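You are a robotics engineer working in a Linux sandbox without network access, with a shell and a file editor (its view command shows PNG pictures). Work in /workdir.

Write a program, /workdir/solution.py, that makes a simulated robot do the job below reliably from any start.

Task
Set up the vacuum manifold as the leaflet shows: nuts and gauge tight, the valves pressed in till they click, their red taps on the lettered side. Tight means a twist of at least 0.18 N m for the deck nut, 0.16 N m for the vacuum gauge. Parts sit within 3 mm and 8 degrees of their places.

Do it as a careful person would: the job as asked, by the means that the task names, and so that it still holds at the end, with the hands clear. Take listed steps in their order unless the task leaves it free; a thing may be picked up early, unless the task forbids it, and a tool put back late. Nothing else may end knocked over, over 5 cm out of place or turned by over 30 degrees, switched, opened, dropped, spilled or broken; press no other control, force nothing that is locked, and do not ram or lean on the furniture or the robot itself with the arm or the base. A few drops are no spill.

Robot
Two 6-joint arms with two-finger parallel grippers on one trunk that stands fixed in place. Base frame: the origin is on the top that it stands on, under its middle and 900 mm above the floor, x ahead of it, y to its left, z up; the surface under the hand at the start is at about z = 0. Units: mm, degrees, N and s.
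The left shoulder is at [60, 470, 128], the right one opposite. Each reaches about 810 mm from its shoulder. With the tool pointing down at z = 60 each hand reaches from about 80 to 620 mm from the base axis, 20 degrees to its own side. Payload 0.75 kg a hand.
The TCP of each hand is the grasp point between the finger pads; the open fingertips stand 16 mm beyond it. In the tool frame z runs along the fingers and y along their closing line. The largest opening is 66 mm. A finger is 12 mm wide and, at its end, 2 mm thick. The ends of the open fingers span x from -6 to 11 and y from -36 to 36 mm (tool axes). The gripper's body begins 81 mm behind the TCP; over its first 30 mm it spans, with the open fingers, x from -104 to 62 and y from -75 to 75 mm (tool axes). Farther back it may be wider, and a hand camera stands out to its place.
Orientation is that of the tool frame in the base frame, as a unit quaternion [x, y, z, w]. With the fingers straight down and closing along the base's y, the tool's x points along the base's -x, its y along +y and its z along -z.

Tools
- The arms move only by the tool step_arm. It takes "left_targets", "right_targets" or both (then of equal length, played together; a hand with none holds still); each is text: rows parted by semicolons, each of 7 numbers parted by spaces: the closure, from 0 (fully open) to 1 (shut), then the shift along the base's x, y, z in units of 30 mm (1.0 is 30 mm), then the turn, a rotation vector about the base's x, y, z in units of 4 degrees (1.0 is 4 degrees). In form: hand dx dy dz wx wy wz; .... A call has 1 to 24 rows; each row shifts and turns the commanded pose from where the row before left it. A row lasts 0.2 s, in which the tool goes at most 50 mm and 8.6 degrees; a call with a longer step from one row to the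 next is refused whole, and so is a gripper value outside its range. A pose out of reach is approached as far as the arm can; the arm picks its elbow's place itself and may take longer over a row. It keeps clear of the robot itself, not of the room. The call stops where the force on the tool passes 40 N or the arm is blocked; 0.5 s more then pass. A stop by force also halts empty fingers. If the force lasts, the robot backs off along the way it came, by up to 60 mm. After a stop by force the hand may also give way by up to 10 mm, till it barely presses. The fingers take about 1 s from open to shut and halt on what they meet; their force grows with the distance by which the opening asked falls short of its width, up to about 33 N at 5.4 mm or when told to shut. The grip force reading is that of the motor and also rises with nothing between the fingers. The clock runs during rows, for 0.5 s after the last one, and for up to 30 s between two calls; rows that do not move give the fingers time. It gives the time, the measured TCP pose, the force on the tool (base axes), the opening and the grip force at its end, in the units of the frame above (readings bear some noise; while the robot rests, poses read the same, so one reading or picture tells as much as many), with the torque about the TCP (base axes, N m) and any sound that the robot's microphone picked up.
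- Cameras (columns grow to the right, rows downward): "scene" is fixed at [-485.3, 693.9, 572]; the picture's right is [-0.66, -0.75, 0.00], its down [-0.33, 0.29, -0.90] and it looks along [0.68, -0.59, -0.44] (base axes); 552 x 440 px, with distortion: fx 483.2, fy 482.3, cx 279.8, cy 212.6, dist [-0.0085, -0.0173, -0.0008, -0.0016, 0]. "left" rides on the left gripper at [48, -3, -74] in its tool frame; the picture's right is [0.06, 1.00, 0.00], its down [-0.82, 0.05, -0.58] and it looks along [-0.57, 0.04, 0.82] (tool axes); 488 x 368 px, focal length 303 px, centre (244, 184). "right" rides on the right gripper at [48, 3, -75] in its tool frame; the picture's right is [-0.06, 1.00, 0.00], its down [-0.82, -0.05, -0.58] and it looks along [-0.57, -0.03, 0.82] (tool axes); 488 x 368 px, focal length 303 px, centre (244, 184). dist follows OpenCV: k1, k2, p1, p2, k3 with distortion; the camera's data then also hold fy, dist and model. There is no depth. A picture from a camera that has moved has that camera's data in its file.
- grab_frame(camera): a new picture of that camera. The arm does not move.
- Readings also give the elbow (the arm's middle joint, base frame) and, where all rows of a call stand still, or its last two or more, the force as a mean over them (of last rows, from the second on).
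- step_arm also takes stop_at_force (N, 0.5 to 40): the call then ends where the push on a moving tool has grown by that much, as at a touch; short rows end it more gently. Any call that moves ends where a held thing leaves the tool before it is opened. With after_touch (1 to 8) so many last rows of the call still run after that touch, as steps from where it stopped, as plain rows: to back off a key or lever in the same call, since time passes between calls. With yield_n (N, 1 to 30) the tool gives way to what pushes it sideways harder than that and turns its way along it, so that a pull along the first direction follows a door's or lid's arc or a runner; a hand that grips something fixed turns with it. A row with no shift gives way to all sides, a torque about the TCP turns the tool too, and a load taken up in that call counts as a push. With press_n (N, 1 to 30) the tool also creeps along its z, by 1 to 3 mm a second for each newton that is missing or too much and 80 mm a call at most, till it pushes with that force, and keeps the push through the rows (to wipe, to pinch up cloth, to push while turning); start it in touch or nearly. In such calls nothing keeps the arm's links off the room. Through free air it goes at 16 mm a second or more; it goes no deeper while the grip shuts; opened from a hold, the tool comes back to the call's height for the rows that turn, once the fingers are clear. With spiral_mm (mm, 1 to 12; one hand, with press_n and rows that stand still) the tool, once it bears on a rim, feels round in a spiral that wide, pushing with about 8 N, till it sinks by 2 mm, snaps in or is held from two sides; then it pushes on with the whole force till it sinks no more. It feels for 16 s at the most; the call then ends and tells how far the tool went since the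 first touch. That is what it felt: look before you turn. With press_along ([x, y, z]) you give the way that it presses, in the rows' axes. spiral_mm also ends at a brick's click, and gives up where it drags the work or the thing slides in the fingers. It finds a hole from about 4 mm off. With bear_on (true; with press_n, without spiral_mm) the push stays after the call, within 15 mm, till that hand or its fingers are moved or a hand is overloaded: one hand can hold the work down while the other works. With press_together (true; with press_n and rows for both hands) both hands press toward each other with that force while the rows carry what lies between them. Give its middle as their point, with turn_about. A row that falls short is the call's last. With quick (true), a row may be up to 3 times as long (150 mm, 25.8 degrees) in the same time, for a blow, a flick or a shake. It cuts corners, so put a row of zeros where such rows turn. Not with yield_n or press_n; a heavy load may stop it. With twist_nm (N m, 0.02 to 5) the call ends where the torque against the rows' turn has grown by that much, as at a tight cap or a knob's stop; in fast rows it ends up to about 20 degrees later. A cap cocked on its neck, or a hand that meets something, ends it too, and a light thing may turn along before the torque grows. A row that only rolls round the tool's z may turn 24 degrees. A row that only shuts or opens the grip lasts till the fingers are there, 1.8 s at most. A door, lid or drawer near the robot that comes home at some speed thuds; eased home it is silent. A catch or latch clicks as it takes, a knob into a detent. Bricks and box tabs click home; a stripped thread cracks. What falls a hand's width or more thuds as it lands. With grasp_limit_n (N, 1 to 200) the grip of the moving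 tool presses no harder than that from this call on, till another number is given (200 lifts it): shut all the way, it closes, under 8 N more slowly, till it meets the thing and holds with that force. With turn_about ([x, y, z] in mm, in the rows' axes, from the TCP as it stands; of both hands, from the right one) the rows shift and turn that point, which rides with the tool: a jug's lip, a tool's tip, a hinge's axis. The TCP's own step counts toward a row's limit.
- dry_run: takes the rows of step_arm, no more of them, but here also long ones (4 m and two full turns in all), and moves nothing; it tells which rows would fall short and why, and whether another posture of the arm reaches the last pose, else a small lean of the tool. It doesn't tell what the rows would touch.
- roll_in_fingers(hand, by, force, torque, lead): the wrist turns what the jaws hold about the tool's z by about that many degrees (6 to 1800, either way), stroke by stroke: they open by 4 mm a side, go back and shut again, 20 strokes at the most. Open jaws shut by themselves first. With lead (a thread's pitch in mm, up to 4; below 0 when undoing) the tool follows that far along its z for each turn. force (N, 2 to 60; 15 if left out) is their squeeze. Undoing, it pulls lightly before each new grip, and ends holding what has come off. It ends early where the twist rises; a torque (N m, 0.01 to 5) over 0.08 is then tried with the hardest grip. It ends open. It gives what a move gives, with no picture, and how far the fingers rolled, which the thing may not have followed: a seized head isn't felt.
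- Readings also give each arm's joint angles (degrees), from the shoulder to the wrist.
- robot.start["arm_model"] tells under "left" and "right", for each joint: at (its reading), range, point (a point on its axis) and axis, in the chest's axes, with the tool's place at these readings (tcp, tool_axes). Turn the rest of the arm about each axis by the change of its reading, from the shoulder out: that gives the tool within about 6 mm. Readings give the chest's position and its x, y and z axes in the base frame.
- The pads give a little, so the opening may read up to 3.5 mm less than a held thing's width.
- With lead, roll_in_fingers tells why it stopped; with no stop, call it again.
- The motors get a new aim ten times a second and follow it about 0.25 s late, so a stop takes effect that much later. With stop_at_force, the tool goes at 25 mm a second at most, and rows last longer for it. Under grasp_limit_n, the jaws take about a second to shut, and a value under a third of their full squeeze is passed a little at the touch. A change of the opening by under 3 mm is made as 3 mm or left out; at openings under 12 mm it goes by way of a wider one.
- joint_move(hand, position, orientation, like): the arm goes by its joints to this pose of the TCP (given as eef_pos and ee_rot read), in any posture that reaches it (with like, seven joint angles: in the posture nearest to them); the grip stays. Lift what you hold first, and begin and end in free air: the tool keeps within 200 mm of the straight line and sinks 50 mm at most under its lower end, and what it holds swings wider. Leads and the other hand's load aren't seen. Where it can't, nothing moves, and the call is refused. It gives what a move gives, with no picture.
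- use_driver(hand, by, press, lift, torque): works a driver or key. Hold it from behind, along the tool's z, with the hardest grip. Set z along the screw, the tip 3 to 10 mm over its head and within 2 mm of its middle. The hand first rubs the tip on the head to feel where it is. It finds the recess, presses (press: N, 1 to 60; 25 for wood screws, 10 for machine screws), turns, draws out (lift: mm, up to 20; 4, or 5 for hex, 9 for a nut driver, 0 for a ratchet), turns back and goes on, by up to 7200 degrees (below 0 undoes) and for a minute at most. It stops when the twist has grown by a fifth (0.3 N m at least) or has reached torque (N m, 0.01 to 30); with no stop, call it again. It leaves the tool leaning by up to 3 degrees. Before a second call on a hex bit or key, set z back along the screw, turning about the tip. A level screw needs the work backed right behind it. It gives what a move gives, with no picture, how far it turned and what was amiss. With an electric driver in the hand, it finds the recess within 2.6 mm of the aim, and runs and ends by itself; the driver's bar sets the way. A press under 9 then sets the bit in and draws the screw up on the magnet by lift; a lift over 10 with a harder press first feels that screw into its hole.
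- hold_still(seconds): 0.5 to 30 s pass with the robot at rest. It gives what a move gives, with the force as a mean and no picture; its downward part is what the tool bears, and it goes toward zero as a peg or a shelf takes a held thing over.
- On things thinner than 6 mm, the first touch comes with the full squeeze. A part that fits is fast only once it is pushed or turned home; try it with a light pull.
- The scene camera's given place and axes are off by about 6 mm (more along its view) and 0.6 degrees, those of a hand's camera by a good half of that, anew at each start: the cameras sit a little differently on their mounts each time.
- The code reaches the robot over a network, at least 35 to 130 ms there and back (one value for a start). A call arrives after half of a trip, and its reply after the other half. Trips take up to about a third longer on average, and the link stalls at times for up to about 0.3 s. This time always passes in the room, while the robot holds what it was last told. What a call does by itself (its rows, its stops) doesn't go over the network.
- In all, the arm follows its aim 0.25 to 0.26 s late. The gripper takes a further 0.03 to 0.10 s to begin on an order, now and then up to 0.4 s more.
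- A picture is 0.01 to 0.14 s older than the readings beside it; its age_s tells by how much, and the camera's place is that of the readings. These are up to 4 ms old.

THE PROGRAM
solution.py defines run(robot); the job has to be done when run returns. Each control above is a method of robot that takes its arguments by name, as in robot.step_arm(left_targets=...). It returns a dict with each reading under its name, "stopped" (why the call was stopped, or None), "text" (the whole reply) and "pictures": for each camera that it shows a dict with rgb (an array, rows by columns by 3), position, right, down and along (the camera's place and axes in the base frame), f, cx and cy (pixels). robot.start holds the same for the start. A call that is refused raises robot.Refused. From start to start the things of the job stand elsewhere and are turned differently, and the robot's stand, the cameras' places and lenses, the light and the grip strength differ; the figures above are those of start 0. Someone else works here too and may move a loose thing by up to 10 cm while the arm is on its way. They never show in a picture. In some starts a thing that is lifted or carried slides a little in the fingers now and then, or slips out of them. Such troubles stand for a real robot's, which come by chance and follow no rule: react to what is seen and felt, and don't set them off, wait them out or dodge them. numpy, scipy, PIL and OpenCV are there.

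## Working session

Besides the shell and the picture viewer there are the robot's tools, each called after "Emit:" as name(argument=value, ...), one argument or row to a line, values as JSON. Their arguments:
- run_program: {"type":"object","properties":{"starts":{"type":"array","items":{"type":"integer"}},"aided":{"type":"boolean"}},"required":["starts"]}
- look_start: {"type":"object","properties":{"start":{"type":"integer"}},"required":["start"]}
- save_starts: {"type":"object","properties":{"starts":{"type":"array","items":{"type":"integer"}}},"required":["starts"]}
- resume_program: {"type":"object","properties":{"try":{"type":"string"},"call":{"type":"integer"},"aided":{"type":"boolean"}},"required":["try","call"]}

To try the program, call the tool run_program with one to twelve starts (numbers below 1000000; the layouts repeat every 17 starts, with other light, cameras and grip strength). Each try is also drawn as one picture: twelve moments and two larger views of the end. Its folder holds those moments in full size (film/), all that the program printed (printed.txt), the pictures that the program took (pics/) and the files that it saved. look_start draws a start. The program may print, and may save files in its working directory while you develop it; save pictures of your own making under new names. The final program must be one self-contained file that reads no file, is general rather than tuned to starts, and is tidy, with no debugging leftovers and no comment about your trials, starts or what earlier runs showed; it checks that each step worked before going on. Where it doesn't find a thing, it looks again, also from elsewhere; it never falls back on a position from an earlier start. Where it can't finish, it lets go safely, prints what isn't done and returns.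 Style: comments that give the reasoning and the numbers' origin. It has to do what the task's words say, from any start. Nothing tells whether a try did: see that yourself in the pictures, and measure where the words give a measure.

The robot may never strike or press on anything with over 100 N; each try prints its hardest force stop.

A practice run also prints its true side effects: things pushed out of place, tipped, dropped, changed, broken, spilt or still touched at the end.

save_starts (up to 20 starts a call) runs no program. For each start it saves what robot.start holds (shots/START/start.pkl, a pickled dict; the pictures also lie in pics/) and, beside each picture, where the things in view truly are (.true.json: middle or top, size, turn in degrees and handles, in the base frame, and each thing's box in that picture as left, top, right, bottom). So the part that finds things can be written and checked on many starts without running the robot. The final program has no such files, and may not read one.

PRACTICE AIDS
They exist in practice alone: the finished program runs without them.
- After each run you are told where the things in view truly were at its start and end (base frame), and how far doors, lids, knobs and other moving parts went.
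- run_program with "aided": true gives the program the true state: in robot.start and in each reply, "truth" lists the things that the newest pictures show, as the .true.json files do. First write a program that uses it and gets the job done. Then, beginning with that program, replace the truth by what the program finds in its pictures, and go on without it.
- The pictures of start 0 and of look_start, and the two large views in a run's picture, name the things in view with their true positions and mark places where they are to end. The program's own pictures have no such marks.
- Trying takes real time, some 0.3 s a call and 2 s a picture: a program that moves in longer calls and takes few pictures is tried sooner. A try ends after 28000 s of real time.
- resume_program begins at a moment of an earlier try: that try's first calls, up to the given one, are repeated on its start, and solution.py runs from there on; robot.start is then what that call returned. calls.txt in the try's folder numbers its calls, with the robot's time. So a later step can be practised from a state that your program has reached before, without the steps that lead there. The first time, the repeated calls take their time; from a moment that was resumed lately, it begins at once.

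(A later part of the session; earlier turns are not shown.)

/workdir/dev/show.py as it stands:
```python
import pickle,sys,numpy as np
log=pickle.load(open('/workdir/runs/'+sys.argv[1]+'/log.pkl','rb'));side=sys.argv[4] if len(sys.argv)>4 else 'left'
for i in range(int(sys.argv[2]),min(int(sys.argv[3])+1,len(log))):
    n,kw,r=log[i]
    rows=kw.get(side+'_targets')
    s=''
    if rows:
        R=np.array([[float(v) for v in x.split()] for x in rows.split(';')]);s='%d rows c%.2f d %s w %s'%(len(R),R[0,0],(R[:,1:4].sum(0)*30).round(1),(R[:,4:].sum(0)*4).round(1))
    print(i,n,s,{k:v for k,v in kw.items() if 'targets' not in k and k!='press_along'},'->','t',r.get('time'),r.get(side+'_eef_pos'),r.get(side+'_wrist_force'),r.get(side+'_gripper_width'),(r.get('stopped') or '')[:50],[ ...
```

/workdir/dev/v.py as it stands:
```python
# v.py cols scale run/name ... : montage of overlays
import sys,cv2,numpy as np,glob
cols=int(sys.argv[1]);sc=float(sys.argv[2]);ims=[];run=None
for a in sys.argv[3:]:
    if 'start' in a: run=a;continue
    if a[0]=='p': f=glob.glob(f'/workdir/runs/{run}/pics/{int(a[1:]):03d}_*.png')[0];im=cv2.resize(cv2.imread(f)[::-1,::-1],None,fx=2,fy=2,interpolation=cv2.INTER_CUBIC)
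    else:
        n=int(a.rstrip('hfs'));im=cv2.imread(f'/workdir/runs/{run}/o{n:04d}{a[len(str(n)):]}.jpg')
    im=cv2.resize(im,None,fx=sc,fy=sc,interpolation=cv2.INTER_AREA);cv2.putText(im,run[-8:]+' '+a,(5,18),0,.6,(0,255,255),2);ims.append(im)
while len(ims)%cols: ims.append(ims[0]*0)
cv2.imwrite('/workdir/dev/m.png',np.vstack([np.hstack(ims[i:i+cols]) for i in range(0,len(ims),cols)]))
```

```bash
cd /workdir; python dev/show.py 041_start53 343 356 right | cut -c1-260; python dev/v.py 3 .55 041_start53 336 351f 354 356 359 376
```

```text
343 step_arm 1 rows c0.00 d [3.3 2.4 8.3] w [ 0.5 -1.1 -0.1] {} -> t 587.9 [384.9, -325.3, 30.4] [3.8, 0.9, -0.2] 65.7  []
344 step_arm 1 rows c1.00 d [0. 0. 0.] w [0. 0. 0.] {} -> t 589.6 [384.5, -324.8, 30.4] [1.9, 0.3, 0.8] 42.4  []
345 step_arm 6 rows c1.00 d [-0.4  0.2 40.4] w [0.2 0.1 0.3] {} -> t 591.6 [385.6, -324.0, 70.7] [1.9, 0.7, -1.9] 19.4 stopped in row 6 (right hand): the held thing left []
346 step_arm  {} -> t 592.6 [385.6, -323.7, 70.7] [-2.2, 0.9, -1.1] 0.0  []
347 step_arm 1 rows c0.49 d [0. 0. 0.] w [0. 0. 0.] {} -> t 593.9 [385.8, -324.4, 70.7] [0.2, -0.6, -0.7] 33.1  []
348 step_arm 6 rows c0.49 d [-0.4  0.1 40.3] w [0.1 0.  0.3] {} -> t 595.7 [387.1, -324.0, 108.8] [0.3, -0.4, -2.4] 33.1  []
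349 step_arm 1 rows c0.00 d [0. 0. 0.] w [0. 0. 0.] {} -> t 596.9 [387.3, -324.0, 109.0] [-0.3, 0.5, -0.9] 65.9  []
350 step_arm 8 rows c0.00 d [-107.   -44.1   81.7] w [ 0.3 -0.7 10.1] {} -> t 599.2 [279.2, -366.1, 195.5] [1.8, 2.1, 1.3] 65.9  []
351 grab_frame  {'camera': 'right'} -> t None None None None  []
352 step_arm 7 rows c0.00 d [ 85.2  37.6 -79.8] w [-0.2 -0.7 -9.9] {} -> t 603.0 [365.7, -329.2, 111.6] [1.5, 2.0, -0.2] 65.9  []
353 step_arm 1 rows c0.00 d [0. 0. 0.] w [0. 0. 0.] {'grasp_limit_n': 200} -> t 603.9 [365.6, -329.8, 111.6] [-0.8, 1.3, -1.2] 65.9  []
354 grab_frame  {'camera': 'right'} -> t None None None None  []
355 step_arm 4 rows c0.00 d [ 16.8   4.3 -46.9] w [ 2.1 -3.6  0.2] {} -> t 606.1 [381.0, -326.2, 66.3] [0.5, 1.0, -0.3] 65.9  []
356 grab_frame  {'camera': 'right'} -> t None None None None  []
```

View /workdir/dev/m.png

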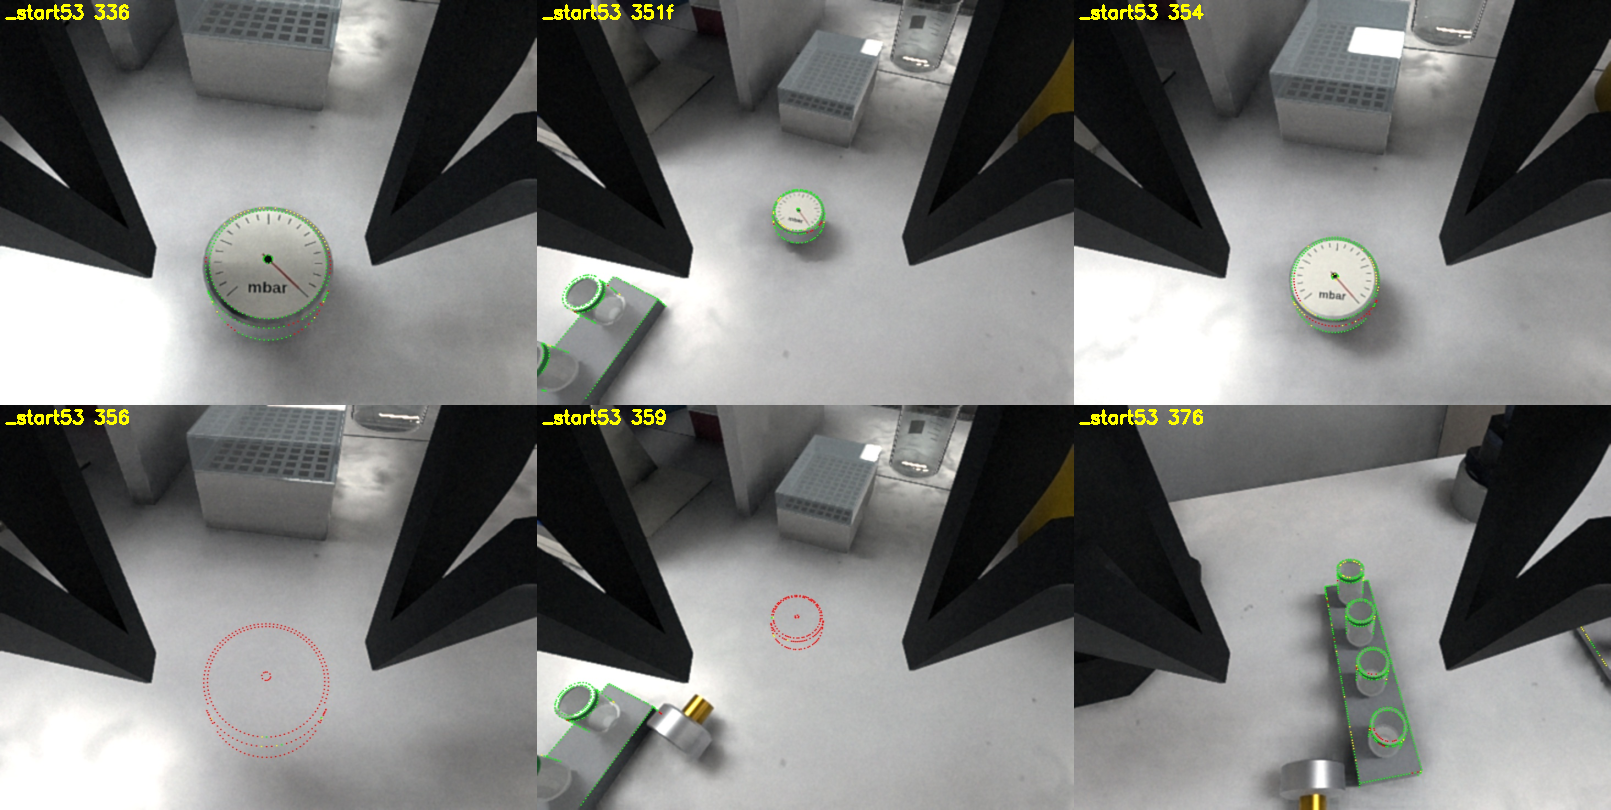

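```bash
cd /workdir; python dev/show.py 041_start56 869 878 | cut -c1-230; python dev/v.py 3 .55 041_start56 865h 872h 877 880 886 888; cat runs/041_start53/printed.txt | head; sed -n 345,357p runs/041_start53/calls.txt | cut -c1-200
```

```text
869 step_arm 3 rows c1.00 d [-0.8 -0.5 -5.1] w [ 0.1 -0.  -0. ] {} -> t 1246.0 [166.7, 222.7, 148.3] [0.5, 0.8, 3.8] 12.4  []
870 step_arm 2 rows c1.00 d [-0.6  0.1 -4.3] w [ 0.3  0.1 -0. ] {} -> t 1246.9 [166.0, 222.9, 144.7] [0.4, -0.4, 3.4] 12.4  []
871 step_arm 9 rows c1.00 d [  0.1  -0.  -21.7] w [ 0.7  0.2 -0. ] {'stop_at_force': 6} -> t 1249.1 [165.8, 222.8, 131.3] [-1.1, 0.2, -1.7] 12.4 stopped in row 8 (left hand): the force on the too []
872 grab_frame  {'camera': 'left'} -> t None None None None  []
873 step_arm 10 rows c1.00 d [0. 0. 0.] w [0. 0. 0.] {'press_n': 3} -> t 1252.0 [165.8, 223.1, 131.1] [-0.8, 1.1, 0.5] 12.4  []
874 step_arm 6 rows c1.00 d [0. 0. 0.] w [0. 0. 0.] {'press_n': 1} -> t 1253.8 [165.8, 223.1, 131.0] [0.0, 1.6, 5.7] 12.4  []
875 step_arm 1 rows c0.61 d [0. 0. 0.] w [0. 0. 0.] {} -> t 1254.7 [165.7, 222.9, 130.5] [-0.4, -1.6, 3.8] 26.3  []
876 step_arm 6 rows c0.61 d [ 0.1 -0.1 44.9] w [ 0.  -0.   0.1] {} -> t 1256.5 [165.3, 223.2, 171.3] [-2.4, 5.5, -3.7] 26.3  []
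877 grab_frame  {'camera': 'left'} -> t None None None None  []
878 step_arm 1 rows c0.00 d [0. 0. 0.] w [0. 0. 0.] {} -> t 1258.6 [165.4, 223.0, 171.6] [-1.6, 2.8, -1.6] 66.0  []
345 591.6 s step_arm
346 592.6 s step_arm
347 593.9 s step_arm
348 595.7 s step_arm
349 596.9 s step_arm
350 599.2 s step_arm
351 599.3 s grab_frame
352 603.0 s step_arm
353 603.9 s step_arm
354 604.0 s grab_frame
355 606.1 s step_arm
356 606.2 s grab_frame
357 609.8 s step_arm
```

View /workdir/dev/m.png

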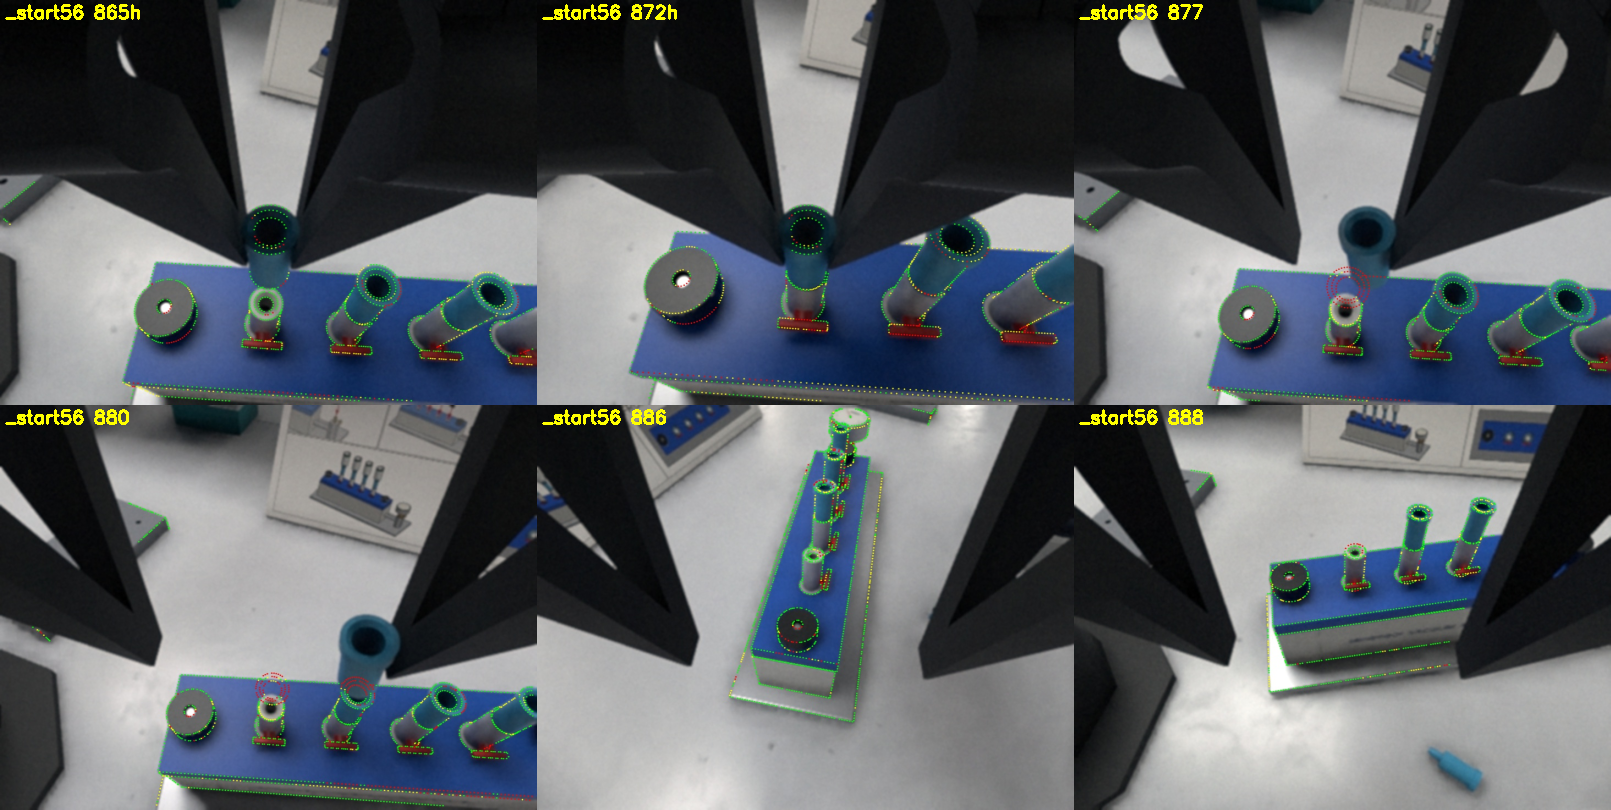

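```bash
cd /workdir; f(){ sed -n "/===== $2/,/== state/p" runs/041_start$1/log.txt | grep -v "approach miss\|stop_a" | cut -c1-150; }; f 47 "waste trough"; f 49 "waste trough"; f 55 "waste trough" | grep -v hold; f 58 "waste trough"
```

```text
===== waste trough
17 t55 l look base:0.73/609
   no match waste trough 0.11
21 t63 l look n2:0.85/55
21 t63 l find waste trough NO
24 t69 l look frack:0.75/235 base:0.82/200 gauge:0.68/123 n2:0.72/39
24 t69 l find waste trough (313.7 -167.9 0.0 yaw -9.4 tilt 0.0)
waste trough: the waste trough is out of the left arm's reach BACKOFF insist:1673 > lay:1582 > take:1430 > pick:1309
27 t76 l look base:0.77/615
31 t84 r look trough:0.82/467 vrack:0.65/214 deck:0.74/171 frack:0.89/114 gauge:0.70/29 base:0.77/43
33 t87 r look trough:0.83/337 vrack:0.66/200 deck:0.74/174
41 t97 r PICKED waste trough w 11.0 heading 80 lean 20
41 t97 r set down at (170.0 -90.0 0.0 yaw 0.0 tilt 0.0)
43 t100 r hold waste trough:179/204 0.88 in tool [13.    1.44 42.18] tilt 20.1 w 11.0
45 t103 r hold waste trough:181/204 0.89 in tool [13.    1.52 42.06] tilt 20.0 w 11.0
46 t106 r lower -> height -0.8 miss [2.09 4.75]
49 t109 r look base:0.83/415 trough:0.74/402 vrack:0.55/188
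53 t120 l look trough:0.79/436 frack:0.84/356
55 t122 l look trough:0.75/347 frack:0.78/334
63 t132 l PICKED waste trough w 11.0 heading -91 lean 20
65 t134 l hold waste trough:166/203 0.70 in tool [13.35  0.54 42.61] tilt 20.3 w 11.0
67 t140 l hold waste trough:165/204 0.71 in tool [13.41  0.57 42.41] tilt 20.2 w 11.0
69 t142 l hold waste trough:160/204 0.72 in tool [13.4   0.54 42.37] tilt 20.2 w 11.0
81 t158 l lower -> height 41.9 miss [-0.82  1.27]
84 t162 l hold waste trough:172/204 0.77 in tool [13.41  1.29 42.24] tilt 20.2 w 11.2
86 t163 l hold waste trough:162/204 0.72 in tool [13.42  1.36 42.31] tilt 20.3 w 11.2
93 t173 l lower -> height 46.1 miss [0.23 0.59]
96 t177 l hold waste trough:177/205 0.76 in tool [13.19  1.02 42.22] tilt 19.8 w 11.0
98 t178 l hold waste trough:173/205 0.77 in tool [13.25  0.93 42.23] tilt 19.9 w 11.0
104 t190 l lower -> height 0.1 miss [ 0.43 -1.01]
105 t190 l hold NOT waste trough:66/133 0.27 in tool [13.25  0.93 42.23] tilt 19.9 w 11.2
108 t195 l look base:0.87/281
108 t195 l SEAT waste trough:291/394 0.80 [-0.02  0.55  0.27  1.47  0.02 -0.04] base (218.2 135.7 0.0 yaw -80.2 tilt 0.1)
== state wastetrough call 108
===== waste trough
17 t55 l look base:0.81/603 deck:0.95/139
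21 t63 l look trough:0.86/433 frack:0.80/152 n2:0.77/61
23 t65 l look trough:0.84/396 frack:0.80/196 n2:0.82/46
31 t75 l PICKED waste trough w 11.3 heading -92 lean 20
33 t77 l hold waste trough:176/218 0.80 in tool [12.16  0.04 42.56] tilt 19.8 w 11.3
35 t83 l hold waste trough:182/217 0.84 in tool [12.16  0.06 42.66] tilt 19.8 w 11.3
37 t84 l hold waste trough:181/216 0.89 in tool [12.3   0.14 42.21] tilt 19.7 w 11.3
44 t97 l lower -> height 6.5 miss [-0.03  0.24]
47 t100 l hold waste trough:186/234 0.76 in tool [14.9  -0.36 46.08] tilt 20.4 w 11.3
54 t109 l lower -> height 48.2 miss [0.91 1.67]
57 t112 l hold waste trough:192/235 0.72 in tool [14.43 -0.32 46.09] tilt 19.7 w 11.3
64 t121 l lower -> height 47.9 miss [ 1.55 -0.47]
67 t124 l hold waste trough:188/239 0.72 in tool [13.96  0.04 47.42] tilt 19.7 w 11.3
69 t126 l hold waste trough:198/242 0.84 in tool [13.96  0.22 48.12] tilt 20.0 w 11.3
76 t135 l lower -> height 45.9 miss [0.27 1.15]
79 t138 l hold waste trough:191/239 0.80 in tool [13.78  0.52 48.12] tilt 19.8 w 11.3
81 t140 l hold waste trough:189/238 0.78 in tool [13.84  0.59 48.08] tilt 19.8 w 11.3
93 t154 l lower -> height 46.3 miss [0.1  1.15]
96 t158 l hold waste trough:198/237 0.88 in tool [13.74  0.89 48.1 ] tilt 19.8 w 11.3
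98 t159 l hold waste trough:189/237 0.85 in tool [13.76  0.89 48.11] tilt 19.8 w 11.3
105 t168 l lower -> height 48.9 miss [0.26 1.7 ]
108 t171 l hold waste trough:175/260 0.69 in tool [15.33  0.81 49.16] tilt 22.5 w 11.3
110 t172 l hold waste trough:217/263 0.82 in tool [14.63  0.76 49.91] tilt 19.9 w 11.3
116 t184 l lower -> height 0.3 miss [-0.24 -0.15]
117 t184 l hold waste trough:90/115 0.75 in tool [14.07  0.8  50.39] tilt 19.0 w 11.3
120 t187 l look base:0.86/369 deck:0.92/96
120 t187 l SEAT waste trough:389/457 0.85 [-0.82 -0.82  0.43 -0.07  0.15  0.03] base (196.6 121.7 0.1 yaw -72.3 tilt 0.0)
== state wastetrough call 120
===== waste trough
17 t52 l look base:0.93/498 deck:0.99/61
20 t58 l look trough:0.90/427 gauge:0.76/167 n2:0.88/55
22 t60 l look trough:0.89/336 gauge:0.75/198 n2:0.86/38
30 t71 l PICKED waste trough w 10.9 heading -77 lean 20
43 t89 l lower -> height 46.0 miss [-0.02  0.8 ]
60 t110 l lower -> height 41.8 miss [ 0.17 -1.58]
77 t131 l lower -> height 42.7 miss [-0.61 -0.17]
89 t146 l lower -> height 46.3 miss [0.23 0.29]
100 t162 l lower -> height 0.9 miss [0.42 0.78]
104 t165 l look base:0.98/277 deck:0.99/67
104 t165 l SEAT waste trough:359/398 0.91 [-0.8  -0.33  0.11  0.43 -0.19 -0.02] base (224.4 160.3 0.1 yaw -80.1 tilt 0.0)
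== state wastetrough call 104
===== waste trough
15 t51 l look base:0.74/532 deck:0.60/36
19 t60 r look base:0.74/467 trough:0.80/446 vrack:0.56/250 frack:0.89/210
21 t62 r look base:0.63/465 trough:0.84/347 vrack:0.59/220
29 t73 r PICKED waste trough w 11.2 heading 92 lean 19
29 t73 r set down at (170.0 -120.0 0.0 yaw 0.0 tilt 0.0)
31 t75 r hold waste trough:168/215 0.55 in tool [11.32  0.25 42.45] tilt 19.4 w 11.2
33 t79 r hold waste trough:165/216 0.54 in tool [11.31  0.25 42.45] tilt 19.4 w 11.2
34 t82 r lower -> height -0.7 miss [1.1  1.77]
37 t85 r look trough:0.78/413 base:0.67/358 vrack:0.59/213 deck:0.88/92
41 t96 l look trough:0.81/447 frack:0.67/164 n1:0.73/71
   no match waste trough 0.02
43 t98 l look frack:0.57/147 n1:0.79/80
43 t98 l find waste trough NO
46 t103 l look frack:0.71/441 base:0.66/336 n1:0.73/58
46 t103 l find waste trough (222.6 -132.4 0.0 yaw -0.7 tilt 0.1)
49 t108 l look trough:0.81/460 frack:0.67/257
51 t110 l look trough:0.78/364 frack:0.54/279
58 t118 l PICKED waste trough w 11.2 heading -91 lean 20
60 t120 l hold waste trough:221/270 0.71 in tool [13.14  1.17 52.03] tilt 19.8 w 11.2
62 t126 l hold waste trough:232/303 0.77 in tool [15.07  1.07 54.22] tilt 21.2 w 11.2
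64 t128 l hold waste trough:242/300 0.75 in tool [15.87  1.04 53.3 ] tilt 23.9 w 11.2
71 t137 l lower -> height 44.9 miss [-0.72  0.39]
74 t140 l hold waste trough:233/305 0.77 in tool [13.89  0.82 54.14] tilt 19.7 w 11.2
76 t142 l hold waste trough:212/303 0.72 in tool [14.66  0.77 53.48] tilt 22.5 w 11.2
88 t157 l lower -> height 47.3 miss [-1.29  1.34]
91 t160 l hold waste trough:229/316 0.72 in tool [13.95  0.64 55.93] tilt 20.7 w 11.0
93 t162 l hold waste trough:244/315 0.77 in tool [14.    0.62 56.19] tilt 20.8 w 11.0
100 t171 l lower -> height 42.6 miss [-1.36  0.77]
103 t174 l hold waste trough:200/289 0.69 in tool [ 8.93  0.35 56.58] tilt 13.1 w 11.0
105 t176 l hold waste trough:200/280 0.72 in tool [ 8.97  0.35 56.59] tilt 12.9 w 11.0
116 t193 l lower -> height 0.3 miss [0.22 0.34]
117 t193 l hold waste trough:122/133 0.87 in tool [ 7.82  0.39 57.6 ] tilt 10.6 w 11.0
120 t196 l look base:0.95/394 deck:0.96/47
120 t196 l SEAT waste trough:355/456 0.79 [-1.17 -1.5   0.29 -0.66  0.06  0.03] base (233.5 105.3 0.1 yaw -89.7 tilt 0.1)
== state wastetrough call 120
```

```bash
cd /workdir; sed -n "/===== waste/,/== state/p" runs/041_start55/log.txt | head -22 | cut -c1-150; python dev/v.py 3 .55 041_start55 17 34h 36h 48h 101h 104s
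```

```text
===== waste trough
17 t52 l look base:0.93/498 deck:0.99/61
20 t58 l look trough:0.90/427 gauge:0.76/167 n2:0.88/55
22 t60 l look trough:0.89/336 gauge:0.75/198 n2:0.86/38
27 t67 l approach miss [-0.56  1.04 -1.11  0.19  0.15 -0.18]
28 t69 l stop_a=12 tips [ 169.49 -119.42   30.27] F [ 0.1 -0.4  2.9] Tz -0.02 j6 -4 w 35.9  
30 t71 l PICKED waste trough w 10.9 heading -77 lean 20
32 t73 l hold waste trough:175/203 0.86 in tool [13.52 -0.35 43.7 ] tilt 20.3 w 10.9
34 t78 l hold waste trough:195/202 0.99 in tool [13.54 -0.37 43.67] tilt 20.1 w 10.9
36 t80 l hold waste trough:189/202 0.95 in tool [13.54 -0.41 43.64] tilt 20.1 w 10.9
41 t86 l approach miss [ 0.49 -0.57  0.99 -0.13 -0.22  0.11]
42 t88 l stop_a=6 tips [223.32 190.65  89.97] F [-0.2  2.2 -1.5] Tz -0.1 j6 -95 w 10.9 row 4: F  
43 t89 l stop_a=6 tips [222.54 191.54  89.7 ] F [-0.6  2.1 -2. ] Tz -0.12 j6 -95 w 10.9 row 4: F  
43 t89 l lower -> height 46.0 miss [-0.02  0.8 ]
46 t92 l hold waste trough:196/208 0.97 in tool [13.02 -0.36 43.76] tilt 19.3 w 10.9
48 t94 l hold waste trough:194/208 0.95 in tool [13.02 -0.37 43.72] tilt 19.4 w 10.9
53 t100 l approach miss [ 0.78 -0.32  1.25 -0.17 -0.18 -0.01]
58 t106 l approach miss [ 0.26 -0.35  0.76 -0.22 -0.28  0.02]
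59 t108 l stop_a=6 tips [222.86 187.66  86.  ] F [-0.1  3.3 -1.9] Tz -0.06 j6 -95 w 11.3 row 6: F  
60 t110 l stop_a=6 tips [222.76 187.51  85.39] F [-0.2  2.2 -1. ] Tz -0.14 j6 -95 w 11.3 row 5: F  
60 t110 l lower -> height 41.8 miss [ 0.17 -1.58]
63 t113 l hold waste trough:199/209 0.96 in tool [13.   -0.97 43.64] tilt 19.3 w 11.3
```

View /workdir/dev/m.png

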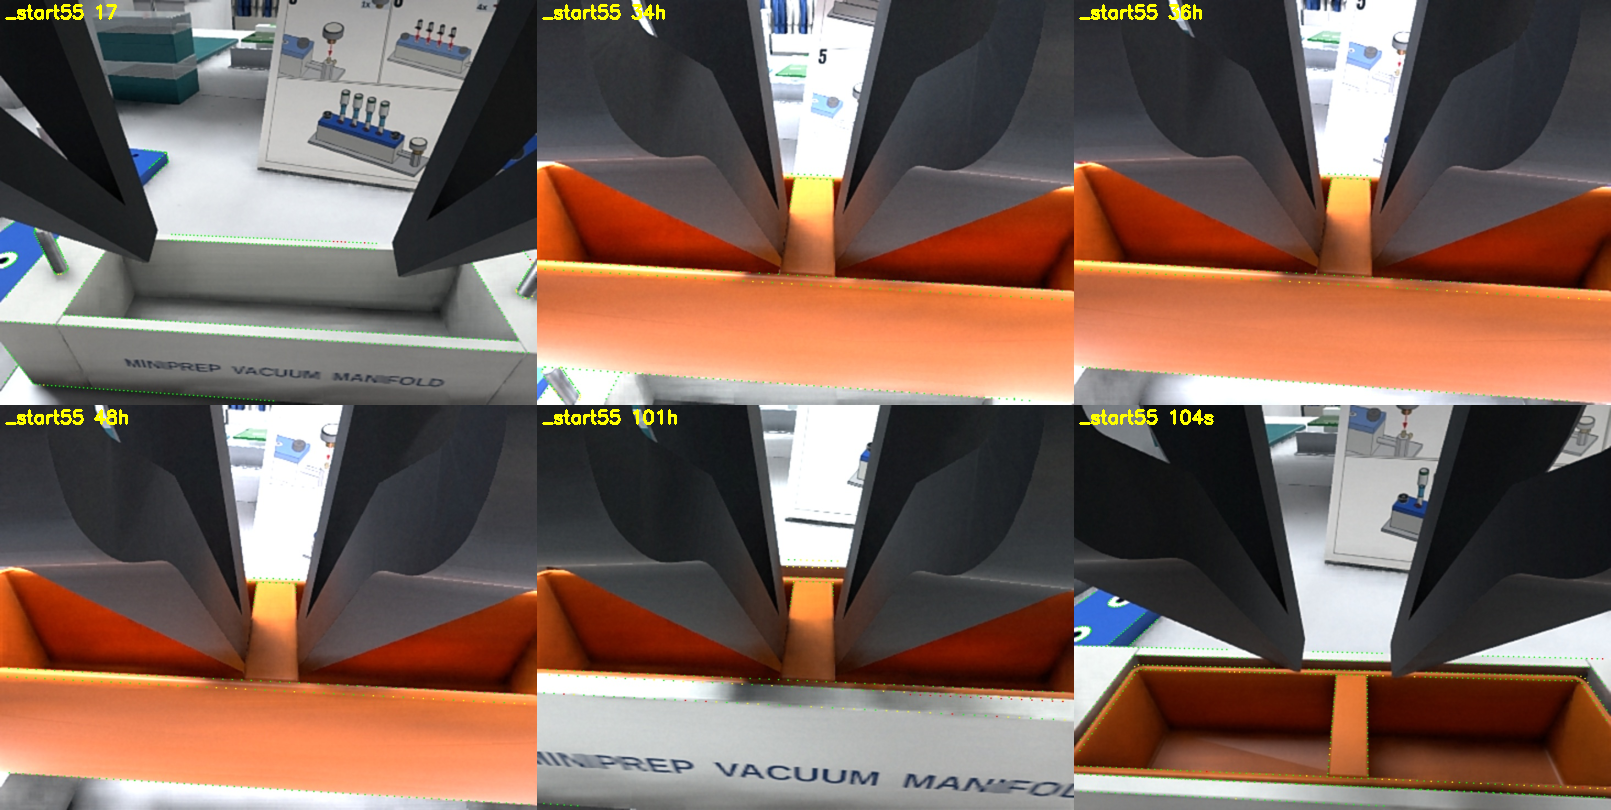

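```bash
cd /workdir; wc -l src/*.py; cat src/g_hands.py
```

```text
   99 src/a_geometry.py
  242 src/b_shapes.py
  153 src/c_vision.py
  257 src/d_world.py
  346 src/e_arm.py
  172 src/f_bench.py
  264 src/g_hands.py
  183 src/h_job.py
 1716 total
# ---------------------------------------------------------------------------- handling things

PADS = at(2.4, 0, 8)                          # the middle of the grip, in the tool frame
SETTLED = spread(.05, (.4, .4, .5))           # the push fits have some play
SHIFTED = spread((1, .4, 1), (1, 3, 2))       # between flat pads a part mainly rocks and slides


def heading(pose):
    """Where a tool's camera looks."""
    return wrap(yaw_of(pose) + 180)


class Hands(Bench):
    """Picking up, setting down and fitting."""

    def see_hold(self, arm):
        """Look how the part sits in the fingers now; returns the picture and whether it showed."""
        part, picture = arm.held, arm.photo()
        for scale in (1, 2):
            part.loosen(SHIFTED * scale, inv(part.local) @ PADS)
            if self.world.match(picture, arm.camera, part.stack()):
                return picture, True
        return picture, False

    def check_hold(self, arm):
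        picture, shown = self.see_hold(arm)
        if not shown:
            raise Trouble(f"the {arm.held.name} does not show in the fingers")
        return picture

    def pick(self, arm, part):
        hold, empty = part.hold, 0
        if arm.held is part:
            return
        if not part.root().known:
            self.relocate(part.root(), arm)
        for _ in range(6):
            choice = self.best_grip(arm, part, part.pose(), part.stack() or [part])[1]
            if choice is None:
                raise Trouble(f"the {part.name} is out of the {arm.side} arm's reach")
            grip = grip_pose(hold, *choice)
            self.failed_grips[part, choice] += 1               # until it has worked
            arm.travel(part.pose() @ grip @ STAND_OFF, self.safe_height(arm))
            arm.set_opening(hold.opening, grasp_limit_n=200)
            if not self.in_place(arm, part.root()):
                continue
            arm.move(at(z=20) @ part.pose() @ grip @ at(z=-12))
            if not self.in_place(arm, part.root()):
                continue
            if arm.approach(at(z=9) @ part.pose() @ grip):
                if arm.glide(part.pose() @ grip, stop_at_force=12):
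                    arm.relax()
                arm.set_opening(0)
            if abs(arm.opening - hold.width) < 3:
                if part.root() is not self.base:
                    part.source = part.pose()
                part.hand_to(arm.tool, spread(.8, .5))
                part.local[1, 3] -= (part.local @ grip @ PADS)[1, 3]      # the pads centre it
                arm.held = part
                return self.failed_grips.clear()
            empty += arm.opening < .6 * hold.width
            arm.set_opening(hold.opening)
            arm.move(at(z=50) @ arm.pose(), step=15)
            if empty > 1:
                part.lose()
                break
        raise Trouble(f"cannot get hold of the {part.name}")

    def lift(self, arm, height=40):
        arm.move(at(z=height) @ arm.pose(), step=12)
        self.check_hold(arm)

    def release(self, arm, parent):
        """Open the fingers, and draw them off upwards."""
        part, arm.held = arm.held, None
        part.hand_to(parent, spread(1, 2))
        arm.set_opening(min(part.hold.width + 13, part.hold.opening))
        arm.move(at(z=45) @ arm.pose(), step=12)

    def lower(self, arm, place, force):
        """Sink until the held part bears on something; returns its height over this place.

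        The joints' friction can pass for a touch, so it goes on as long as it gets any lower.
        """
        part, height = arm.held, np.inf
        for _ in range(4):
            below = at(z=-9) @ place @ inv(part.local)
            if height < np.inf:
                below = at(z=-9 - height) @ arm.pose()
            arm.glide(below, stop_at_force=force)
            height, before = gap(place, part.pose())[2], height
            if height < 2.5 or height > before - 1:
                break
        return height

    def set_down(self, arm, spot):
        """Carry the held thing to a spot on the bench; just over the bench if that way is free."""
        thing = arm.held
        self.lift(arm, 10)
        above = at(z=10) @ spot @ inv(thing.local)
        way = gap(arm.pose(), above)
        points = arm.outline()
        if min(self.clearance(apply(frame(None, share * way[:3]) @ arm.pose(), points), [])
               for share in np.linspace(0, 1, 12)) > 10 + np.linalg.norm(way[3:]) * 150:
            arm.move(above, step=15)
        else:
            arm.travel(above, self.safe_height(arm))
        self.check_hold(arm)
        self.lower(arm, spot, 6)
        self.release(arm, None)
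        thing.put(None, on_bench(thing.pose()), NUDGED)
        self.in_place(arm, thing)

    def put_back(self, arm):
        """Return the held part to where it came from, by feel alone."""
        part = arm.held
        arm.travel(at(z=20) @ part.source @ inv(part.local), self.safe_height(arm))
        self.lower(arm, part.source, 6)
        self.release(arm, None)

    def relay_spot(self, thing):
        """A free spot where the right hand can set down what it holds and the left can work."""
        stack, hand, offers = thing.stack(), hand_points(thing.hold.opening), []
        # The right hand should face the middle; a long thing is to lie across the arms' way.
        yaw = yaw_of(thing.pose())
        yaw -= wrap(heading(self.right.pose()) - 70) if thing.hold.yaws is ROUND else wrap(yaw, 180)
        for x, y in product(range(130, 340, 20), range(-170, 50, 10)):
            spot = at(x, y, 0, yaw)
            room = min(self.clearance(apply(spot, thing.shape.rows[::4, :3]), stack),
                       self.clearance(apply(spot @ inv(thing.local), hand), stack))
            far = max(np.hypot(*(arm.links.shoulder[:2] - (x, y))) for arm in (self.left, self.right))
            if room > 12:
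                offers.append((far - 2 * min(room, 35) - min(x, 170), x, y))
        best, most = None, -10
        for _, x, y in sorted(offers)[:60]:
            spot = at(x, y, 0, yaw)
            if most < 10 and self.right.posture_for(at(z=60) @ spot @ inv(thing.local)) is not None:
                merit = min(self.best_grip(self.left, part, spot @ inv(thing.pose()) @ part.pose(), stack)[0]
                            for part in stack[1:] or stack)
                best, most = (spot, merit) if merit > most else (best, most)
        if best is None:
            raise Trouble(f"there is no free spot to pass the {thing.name} to the left hand")
        return best

    def pass_left(self, thing):
        """The right hand moves a thing to where the left hand can take it, or take from it."""
        self.park(self.left)
        self.pick(self.right, thing)
        self.homes.setdefault(thing, on_bench(thing.source))
        self.set_down(self.right, self.relay_spot(thing))

    def take(self, arm, part):
        """Get a part into this hand, with the other's help if it is too far off."""
        if arm.held is part:
            return
        if not part.root().known:
            self.relocate(part.root(), self.left if part.pose()[1, 3] > 0 else self.right)
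        if arm is self.left and (self.right.held or self.best_grip(arm, part, part.pose(), part.root().stack())[1] is None):
            self.pass_left(part.root())
        self.park(self.other(arm))
        self.pick(arm, part)
        self.lift(arm)

    def fit(self, arm, goal):
        """Put the held part into its seat, turned to suit the camera as far as its symmetry allows."""
        part, support, root, depth = arm.held, goal.support, goal.support.root(), goal.depth
        turn = yaw_of(root.pose()) + goal.facing - heading(support.pose() @ goal.seat @ inv(part.local))
        if part.hold.yaws is not ROUND:
            turn -= wrap(turn, 360 / len(part.hold.yaws))
        seat = part.seats[support] = goal.seat @ at(yaw=turn)

        def place():
            """Upright, whatever the lean of the part below."""
            pose = support.pose() @ seat
            return at(z=pose[2, 3]) @ on_bench(pose)

        def tool(height, shift=(0, 0)):
            return frame(None, root.pose()[:3, :3] @ (*shift, height)) @ place() @ inv(part.local)

        def sight(picture):
            return root in self.world.update(picture, arm.camera, goal.aside and root, part)

        bias, sighted = np.zeros(3), False
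        for attempt in range(10):
            if not sighted:
                arm.travel(tool(depth + 45, goal.aside or (0, 0)), self.safe_height(arm))
                self.check_hold(arm)
                if goal.aside and not self.in_place(arm, root):
                    continue
            arm.move(tool(depth + 20))
            sighted = sight(self.check_hold(arm))
            # The fits leave about a millimetre.  Each approach misses by chance, so take a good one.
            for _ in range(4):
                arm.approach(frame(None, bias) @ tool(depth + 1.5), part.local[:3, 3], 7)
                if np.linalg.norm((gap(place(), part.pose())[:3] - bias)[:2]) < .75:
                    break
            if self.lower(arm, frame(None, bias) @ place(), 6) < goal.rest:
                sight(self.see_hold(arm)[0])  # the fingers may have slid down the part instead
                if gap(place(), part.pose())[2] < goal.rest:
                    return
            # It bears on a rim.  Aim at the other side first, and then all round.
            bias = apply(at(yaw=137 * attempt), gap(part.pose(), place())[:3] * (1, 1, 0))
            bias *= goal.slack / np.linalg.norm(bias)
            arm.move(at(z=12) @ arm.pose(), step=6)
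            root.loosen(NUDGED / 3)
        raise Trouble(f"the {part.name} does not go into its place")

    def misfit(self, arm, goal):
        """Look how far a part that was let go is from its seat, in mm and degrees."""
        part = goal.part
        for attempt in range(3):
            if attempt:                       # a wider view, from farther back
                arm.set_opening(FULL_OPENING)
                arm.move(arm.raised(arm.pose() @ at(15), arm.pose()[2, 3] + 30))
            part.put(goal.support, goal.seat, LET_GO)
            self.base.loosen(NUDGED)
            for other in self.valves + self.columns + self.funnels:
                other.loosen(SETTLED)
            picture, fitted = self.look(arm, self.base, part)
            if self.base not in fitted:
                self.find(self.base, arm, picture)
            elif self.world.match(picture, arm.camera, [part]):
                return gap(goal.seat, part.local) / spread(1, 1)
        part.lose()
        raise Trouble(f"the {part.name} does not show at its place")

    def screw(self, arm, part, seat, tips):
        """Run a nut or the gauge down its thread, stroke by stroke, and tighten it.

        Off the wrist's axis a gripped part would drag the base round, so each grip is aimed anew.
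        """
        def grip():
            return pointing(*apply(self.base.pose() @ seat, UP * tips), heading(arm.pose())) @ at(-.5, 0, -17)

        def regrip(rolled, force):
            arm.set_opening(part.hold.opening)
            arm.roll(rolled - arm.rolled())
            part.loosen(spread((.05, .05, 1), .01))
            self.base.loosen(NUDGED)
            if not self.in_place(arm, self.base):
                raise Trouble("the base has moved")
            for _ in range(3):
                if np.abs(gap(arm.pose() @ at(z=15), grip() @ at(z=15)) / spread((1.3, 1.3, 3.5), 1.5)).max() < 1:
                    break
                arm.approach(grip(), aside=6)
                arm.relax()
            arm.set_opening(0, grasp_limit_n=force)
            if arm.opening < .6 * part.hold.width:
                part.lose()
                raise Trouble(f"the {part.name} is not on its thread")

        for _ in range(14):
            regrip(-160, 18)
            # A stroke takes it 0.9 mm down.  The last ones are slow, as a stop comes 0.25 s late.
            if arm.roll(160 - arm.rolled(), 23 if gap(seat, part.local)[2] > 2.3 else 7, twist_nm=.12):
                part.local = at(z=-.9) @ part.local
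                continue
            regrip(-100, 200)
            if not arm.roll(57, 2.5, twist_nm=.25):
                arm.set_opening(part.hold.opening)
                return arm.move(at(z=45) @ arm.pose(), step=12)
        raise Trouble(f"the {part.name} does not get tight")
```

```bash
cd /workdir; cat src/h_job.py
```

```text
# ---------------------------------------------------------------------------- the job

# Where a part goes: its seat in the supporting part's frame, how deep it enters, under what height
# it counts as entered, where the camera looks and how far aside it first stands so as to see past
# the part (both in the base's axes), and the play of the fit.
Goal = namedtuple("Goal", "part support seat depth rest facing aside slack", defaults=[(0, 0), .5])
THREAD = 5.5                                  # a nut or the gauge rests this high before it is turned


class Job(Hands):
    """The leaflet's steps."""

    def __init__(self, robot):
        super().__init__(robot)
        self.troubles = (Trouble, robot.Refused, np.linalg.LinAlgError)

    def survey(self):
        for arm, things in ((self.left, [self.base, self.deck, self.rack]),
                            (self.right, [self.trough, self.funnel_rack, self.gauge, *self.nuts])):
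            for thing in self.search(arm, [thing for thing in things if not thing.known], VIEWS[arm.side]):
                self.relocate(thing, self.other(arm))
            self.park(arm)

    def stand_over(self, arm, goal):
        """Bring the empty hand to where it sees a seat as it would before picking up there."""
        hold, seat = goal.part.hold, apply(goal.support.pose(), goal.seat[:3, 3])
        self.park(self.other(arm))
        arm.travel(at(*seat, yaw_of(self.base.pose())) @ grip_pose(hold, goal.facing, hold.leans[0]) @ STAND_OFF,
                   self.safe_height(arm))

    def confirm(self, arm, goal):
        miss = self.misfit(arm, goal)
        if goal.part.hold.yaws is ROUND:
            miss[5] = 0
        # The task allows 3 mm and 8 degrees; the rest is left for the error of the look.
        if np.linalg.norm(miss[:3]) > 2.2 or np.linalg.norm(miss[3:]) > 7:
            raise Trouble(f"the {goal.part.name} does not sit right")

    def lay(self, goal):
        arm = self.left
        if not goal.aside:                    # the part will hide the base: take the bearings first
            if arm.held:
                self.put_back(arm)
            arm.set_opening(FULL_OPENING)
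            for _ in range(3):
                self.stand_over(arm, goal)
                if self.in_place(arm, self.base):
                    break
        self.take(arm, goal.part)
        self.fit(arm, goal)
        if goal.support is not self.base:
            arm.press(3)
        self.release(arm, goal.support)
        self.confirm(arm, goal)

    def fasten(self, goal):
        part = goal.part
        arm, tips = (self.right, 16) if part is self.gauge else (self.left, 6)
        if part.parent is not self.base:
            self.take(arm, part)
            self.fit(arm, goal._replace(seat=at(z=THREAD) @ goal.seat))
            self.release(arm, self.base)
            part.put(self.base, at(z=THREAD) @ goal.seat, spread((.1, .1, 2), .1))
        self.park(self.other(arm))
        above = apply(self.base.pose() @ goal.seat, UP * (tips + 50))
        arm.travel(pointing(*above, yaw_of(self.base.pose()) + goal.facing), above[2])
        self.screw(arm, part, goal.seat, tips)
        self.confirm(arm, goal)

    def click_in(self, goal):
        arm, valve, pushes = self.left, goal.part, 0
        if valve.parent is not self.deck:
            self.take(arm, valve)
            arm.heard = ""
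            self.fit(arm, goal)
            arm.press(15)
            self.release(arm, self.deck)
        else:
            self.stand_over(arm, goal)
        for _ in range(6):
            miss = self.misfit(arm, goal)
            # It clicks at 25 N at the most, so after two harder pushes it is home even if unheard.
            if miss[2] > 2 or "snap" not in arm.heard and pushes < 2:
                self.push_home(arm, valve)
                pushes += 1
            elif abs(miss[5]) > 5:            # it turned in the fingers on the way
                self.pick(arm, valve)
                arm.roll(yaw_of(inv(self.deck.pose()) @ valve.pose()), 3)
                self.release(arm, self.deck)
            else:
                return
        raise Trouble(f"the {valve.name} does not sit right")

    def push_home(self, arm, valve):
        """The smooth valve slides in the pads at about 25 N, so push with the tips on its rim."""
        rim = valve.pose() @ pointing(0, 0, VALVE_TOP + 2, 90) @ at(-2.4, 0, -17)
        arm.move(at(z=20) @ rim)
        arm.set_opening(6)
        arm.approach(rim, aside=7)
        arm.press(30)
        arm.move(at(z=30) @ arm.pose(), step=12)
        arm.set_opening(valve.hold.opening)

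    def recheck(self, goal):
        """Work on its neighbours may have disturbed a funnel; if it is right, so is all under it."""
        try:
            self.stand_over(self.left, goal)
            self.confirm(self.left, goal)
        except Trouble:
            self.lay(goal)

    def tidy_up(self):
        """Put the funnel rack back where it stood, and take the hands away."""
        self.park(self.left)
        rack = self.funnel_rack
        if rack in self.homes:
            self.pick(self.right, rack)
            self.set_down(self.right, self.homes[rack])
            if np.linalg.norm(gap(self.homes[rack], rack.pose())[:3]) > 25:
                raise Trouble("the funnel rack is not back in its place")
        self.park(self.right)

    def back_off(self):
        """After a trouble: note what was lost, and get the hands up into free air."""
        for arm in self.left, self.right:
            if arm.held and arm.opening < .6 * arm.held.hold.width:
                arm.held.lose()
                arm.held = None
            if not arm.held and arm.closure:
                arm.set_opening(arm.opening + 14)
            if arm.pose()[2, 3] < self.safe_height(arm):
                arm.move(arm.raised(arm.pose(), arm.pose()[2, 3] + 40), step=12)

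    def insist(self, name, step):
        """Try a step a few times; each try goes on from the state that the last one left."""
        for attempt in range(6):
            try:
                if attempt:
                    self.back_off()
                step()
                return True
            except self.troubles as trouble:
                print(f"{name}: {trouble}")
        return False

    def stop(self):
        """Leave things safe when the job cannot be finished."""
        for arm in self.left, self.right:
            with suppress(*self.troubles):
                self.back_off()
            with suppress(*self.troubles):
                if arm.held:
                    self.put_back(arm)
                self.park(arm)

    def steps(self):
        base, deck_top = self.base, BODY_TOP + DECK_TOP
        goals = [(self.lay, Goal(self.trough, base, at(BODY_X, 0, 14), 46, 3.5, 90, None, 2)),
                 (self.lay, Goal(self.deck, base, at(BODY_X, 0, BODY_TOP), 24, 3.5, 0, (-40, 55)))]
        goals += [(self.fasten, Goal(nut, base, at(BODY_X + x, 0, deck_top), 6, 3.5, 90, (0, -20)))
                  for nut, x in zip(self.nuts, STUDS)]
        goals += [(self.fasten, Goal(self.gauge, base, at(POST_X, 0, POST_TOP), 5.5, 3.5, 180, (45, 0)))]
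        goals += [(self.click_in, Goal(valve, self.deck, at(x, 0, 2), 10, 8, 90))
                  for valve, x in zip(self.valves, PORTS[::-1])]
        goals += [(self.lay, Goal(column, valve, at(z=31), 10, 5, 90))
                  for column, valve in zip(self.columns, self.valves)]
        goals += [(self.lay, Goal(funnel, column, at(z=23), 13, 5, 0))
                  for funnel, column in zip(self.funnels, self.columns)]
        steps = [(goal.part.name, partial(how, goal)) for how, goal in goals]
        steps += [(f"check of {goal.part.name}", partial(self.recheck, goal)) for _, goal in goals[-4:-1]]
        return [("survey", self.survey), *steps, ("tidying up", self.tidy_up)]


def run(robot):
    job = Job(robot)
    steps = job.steps()
    while steps and job.insist(*steps[0]):
        steps.pop(0)
    if steps:
        job.stop()
        print("Not done:", ", ".join(name for name, _ in steps))
    else:
        print("The manifold is set up.")
```

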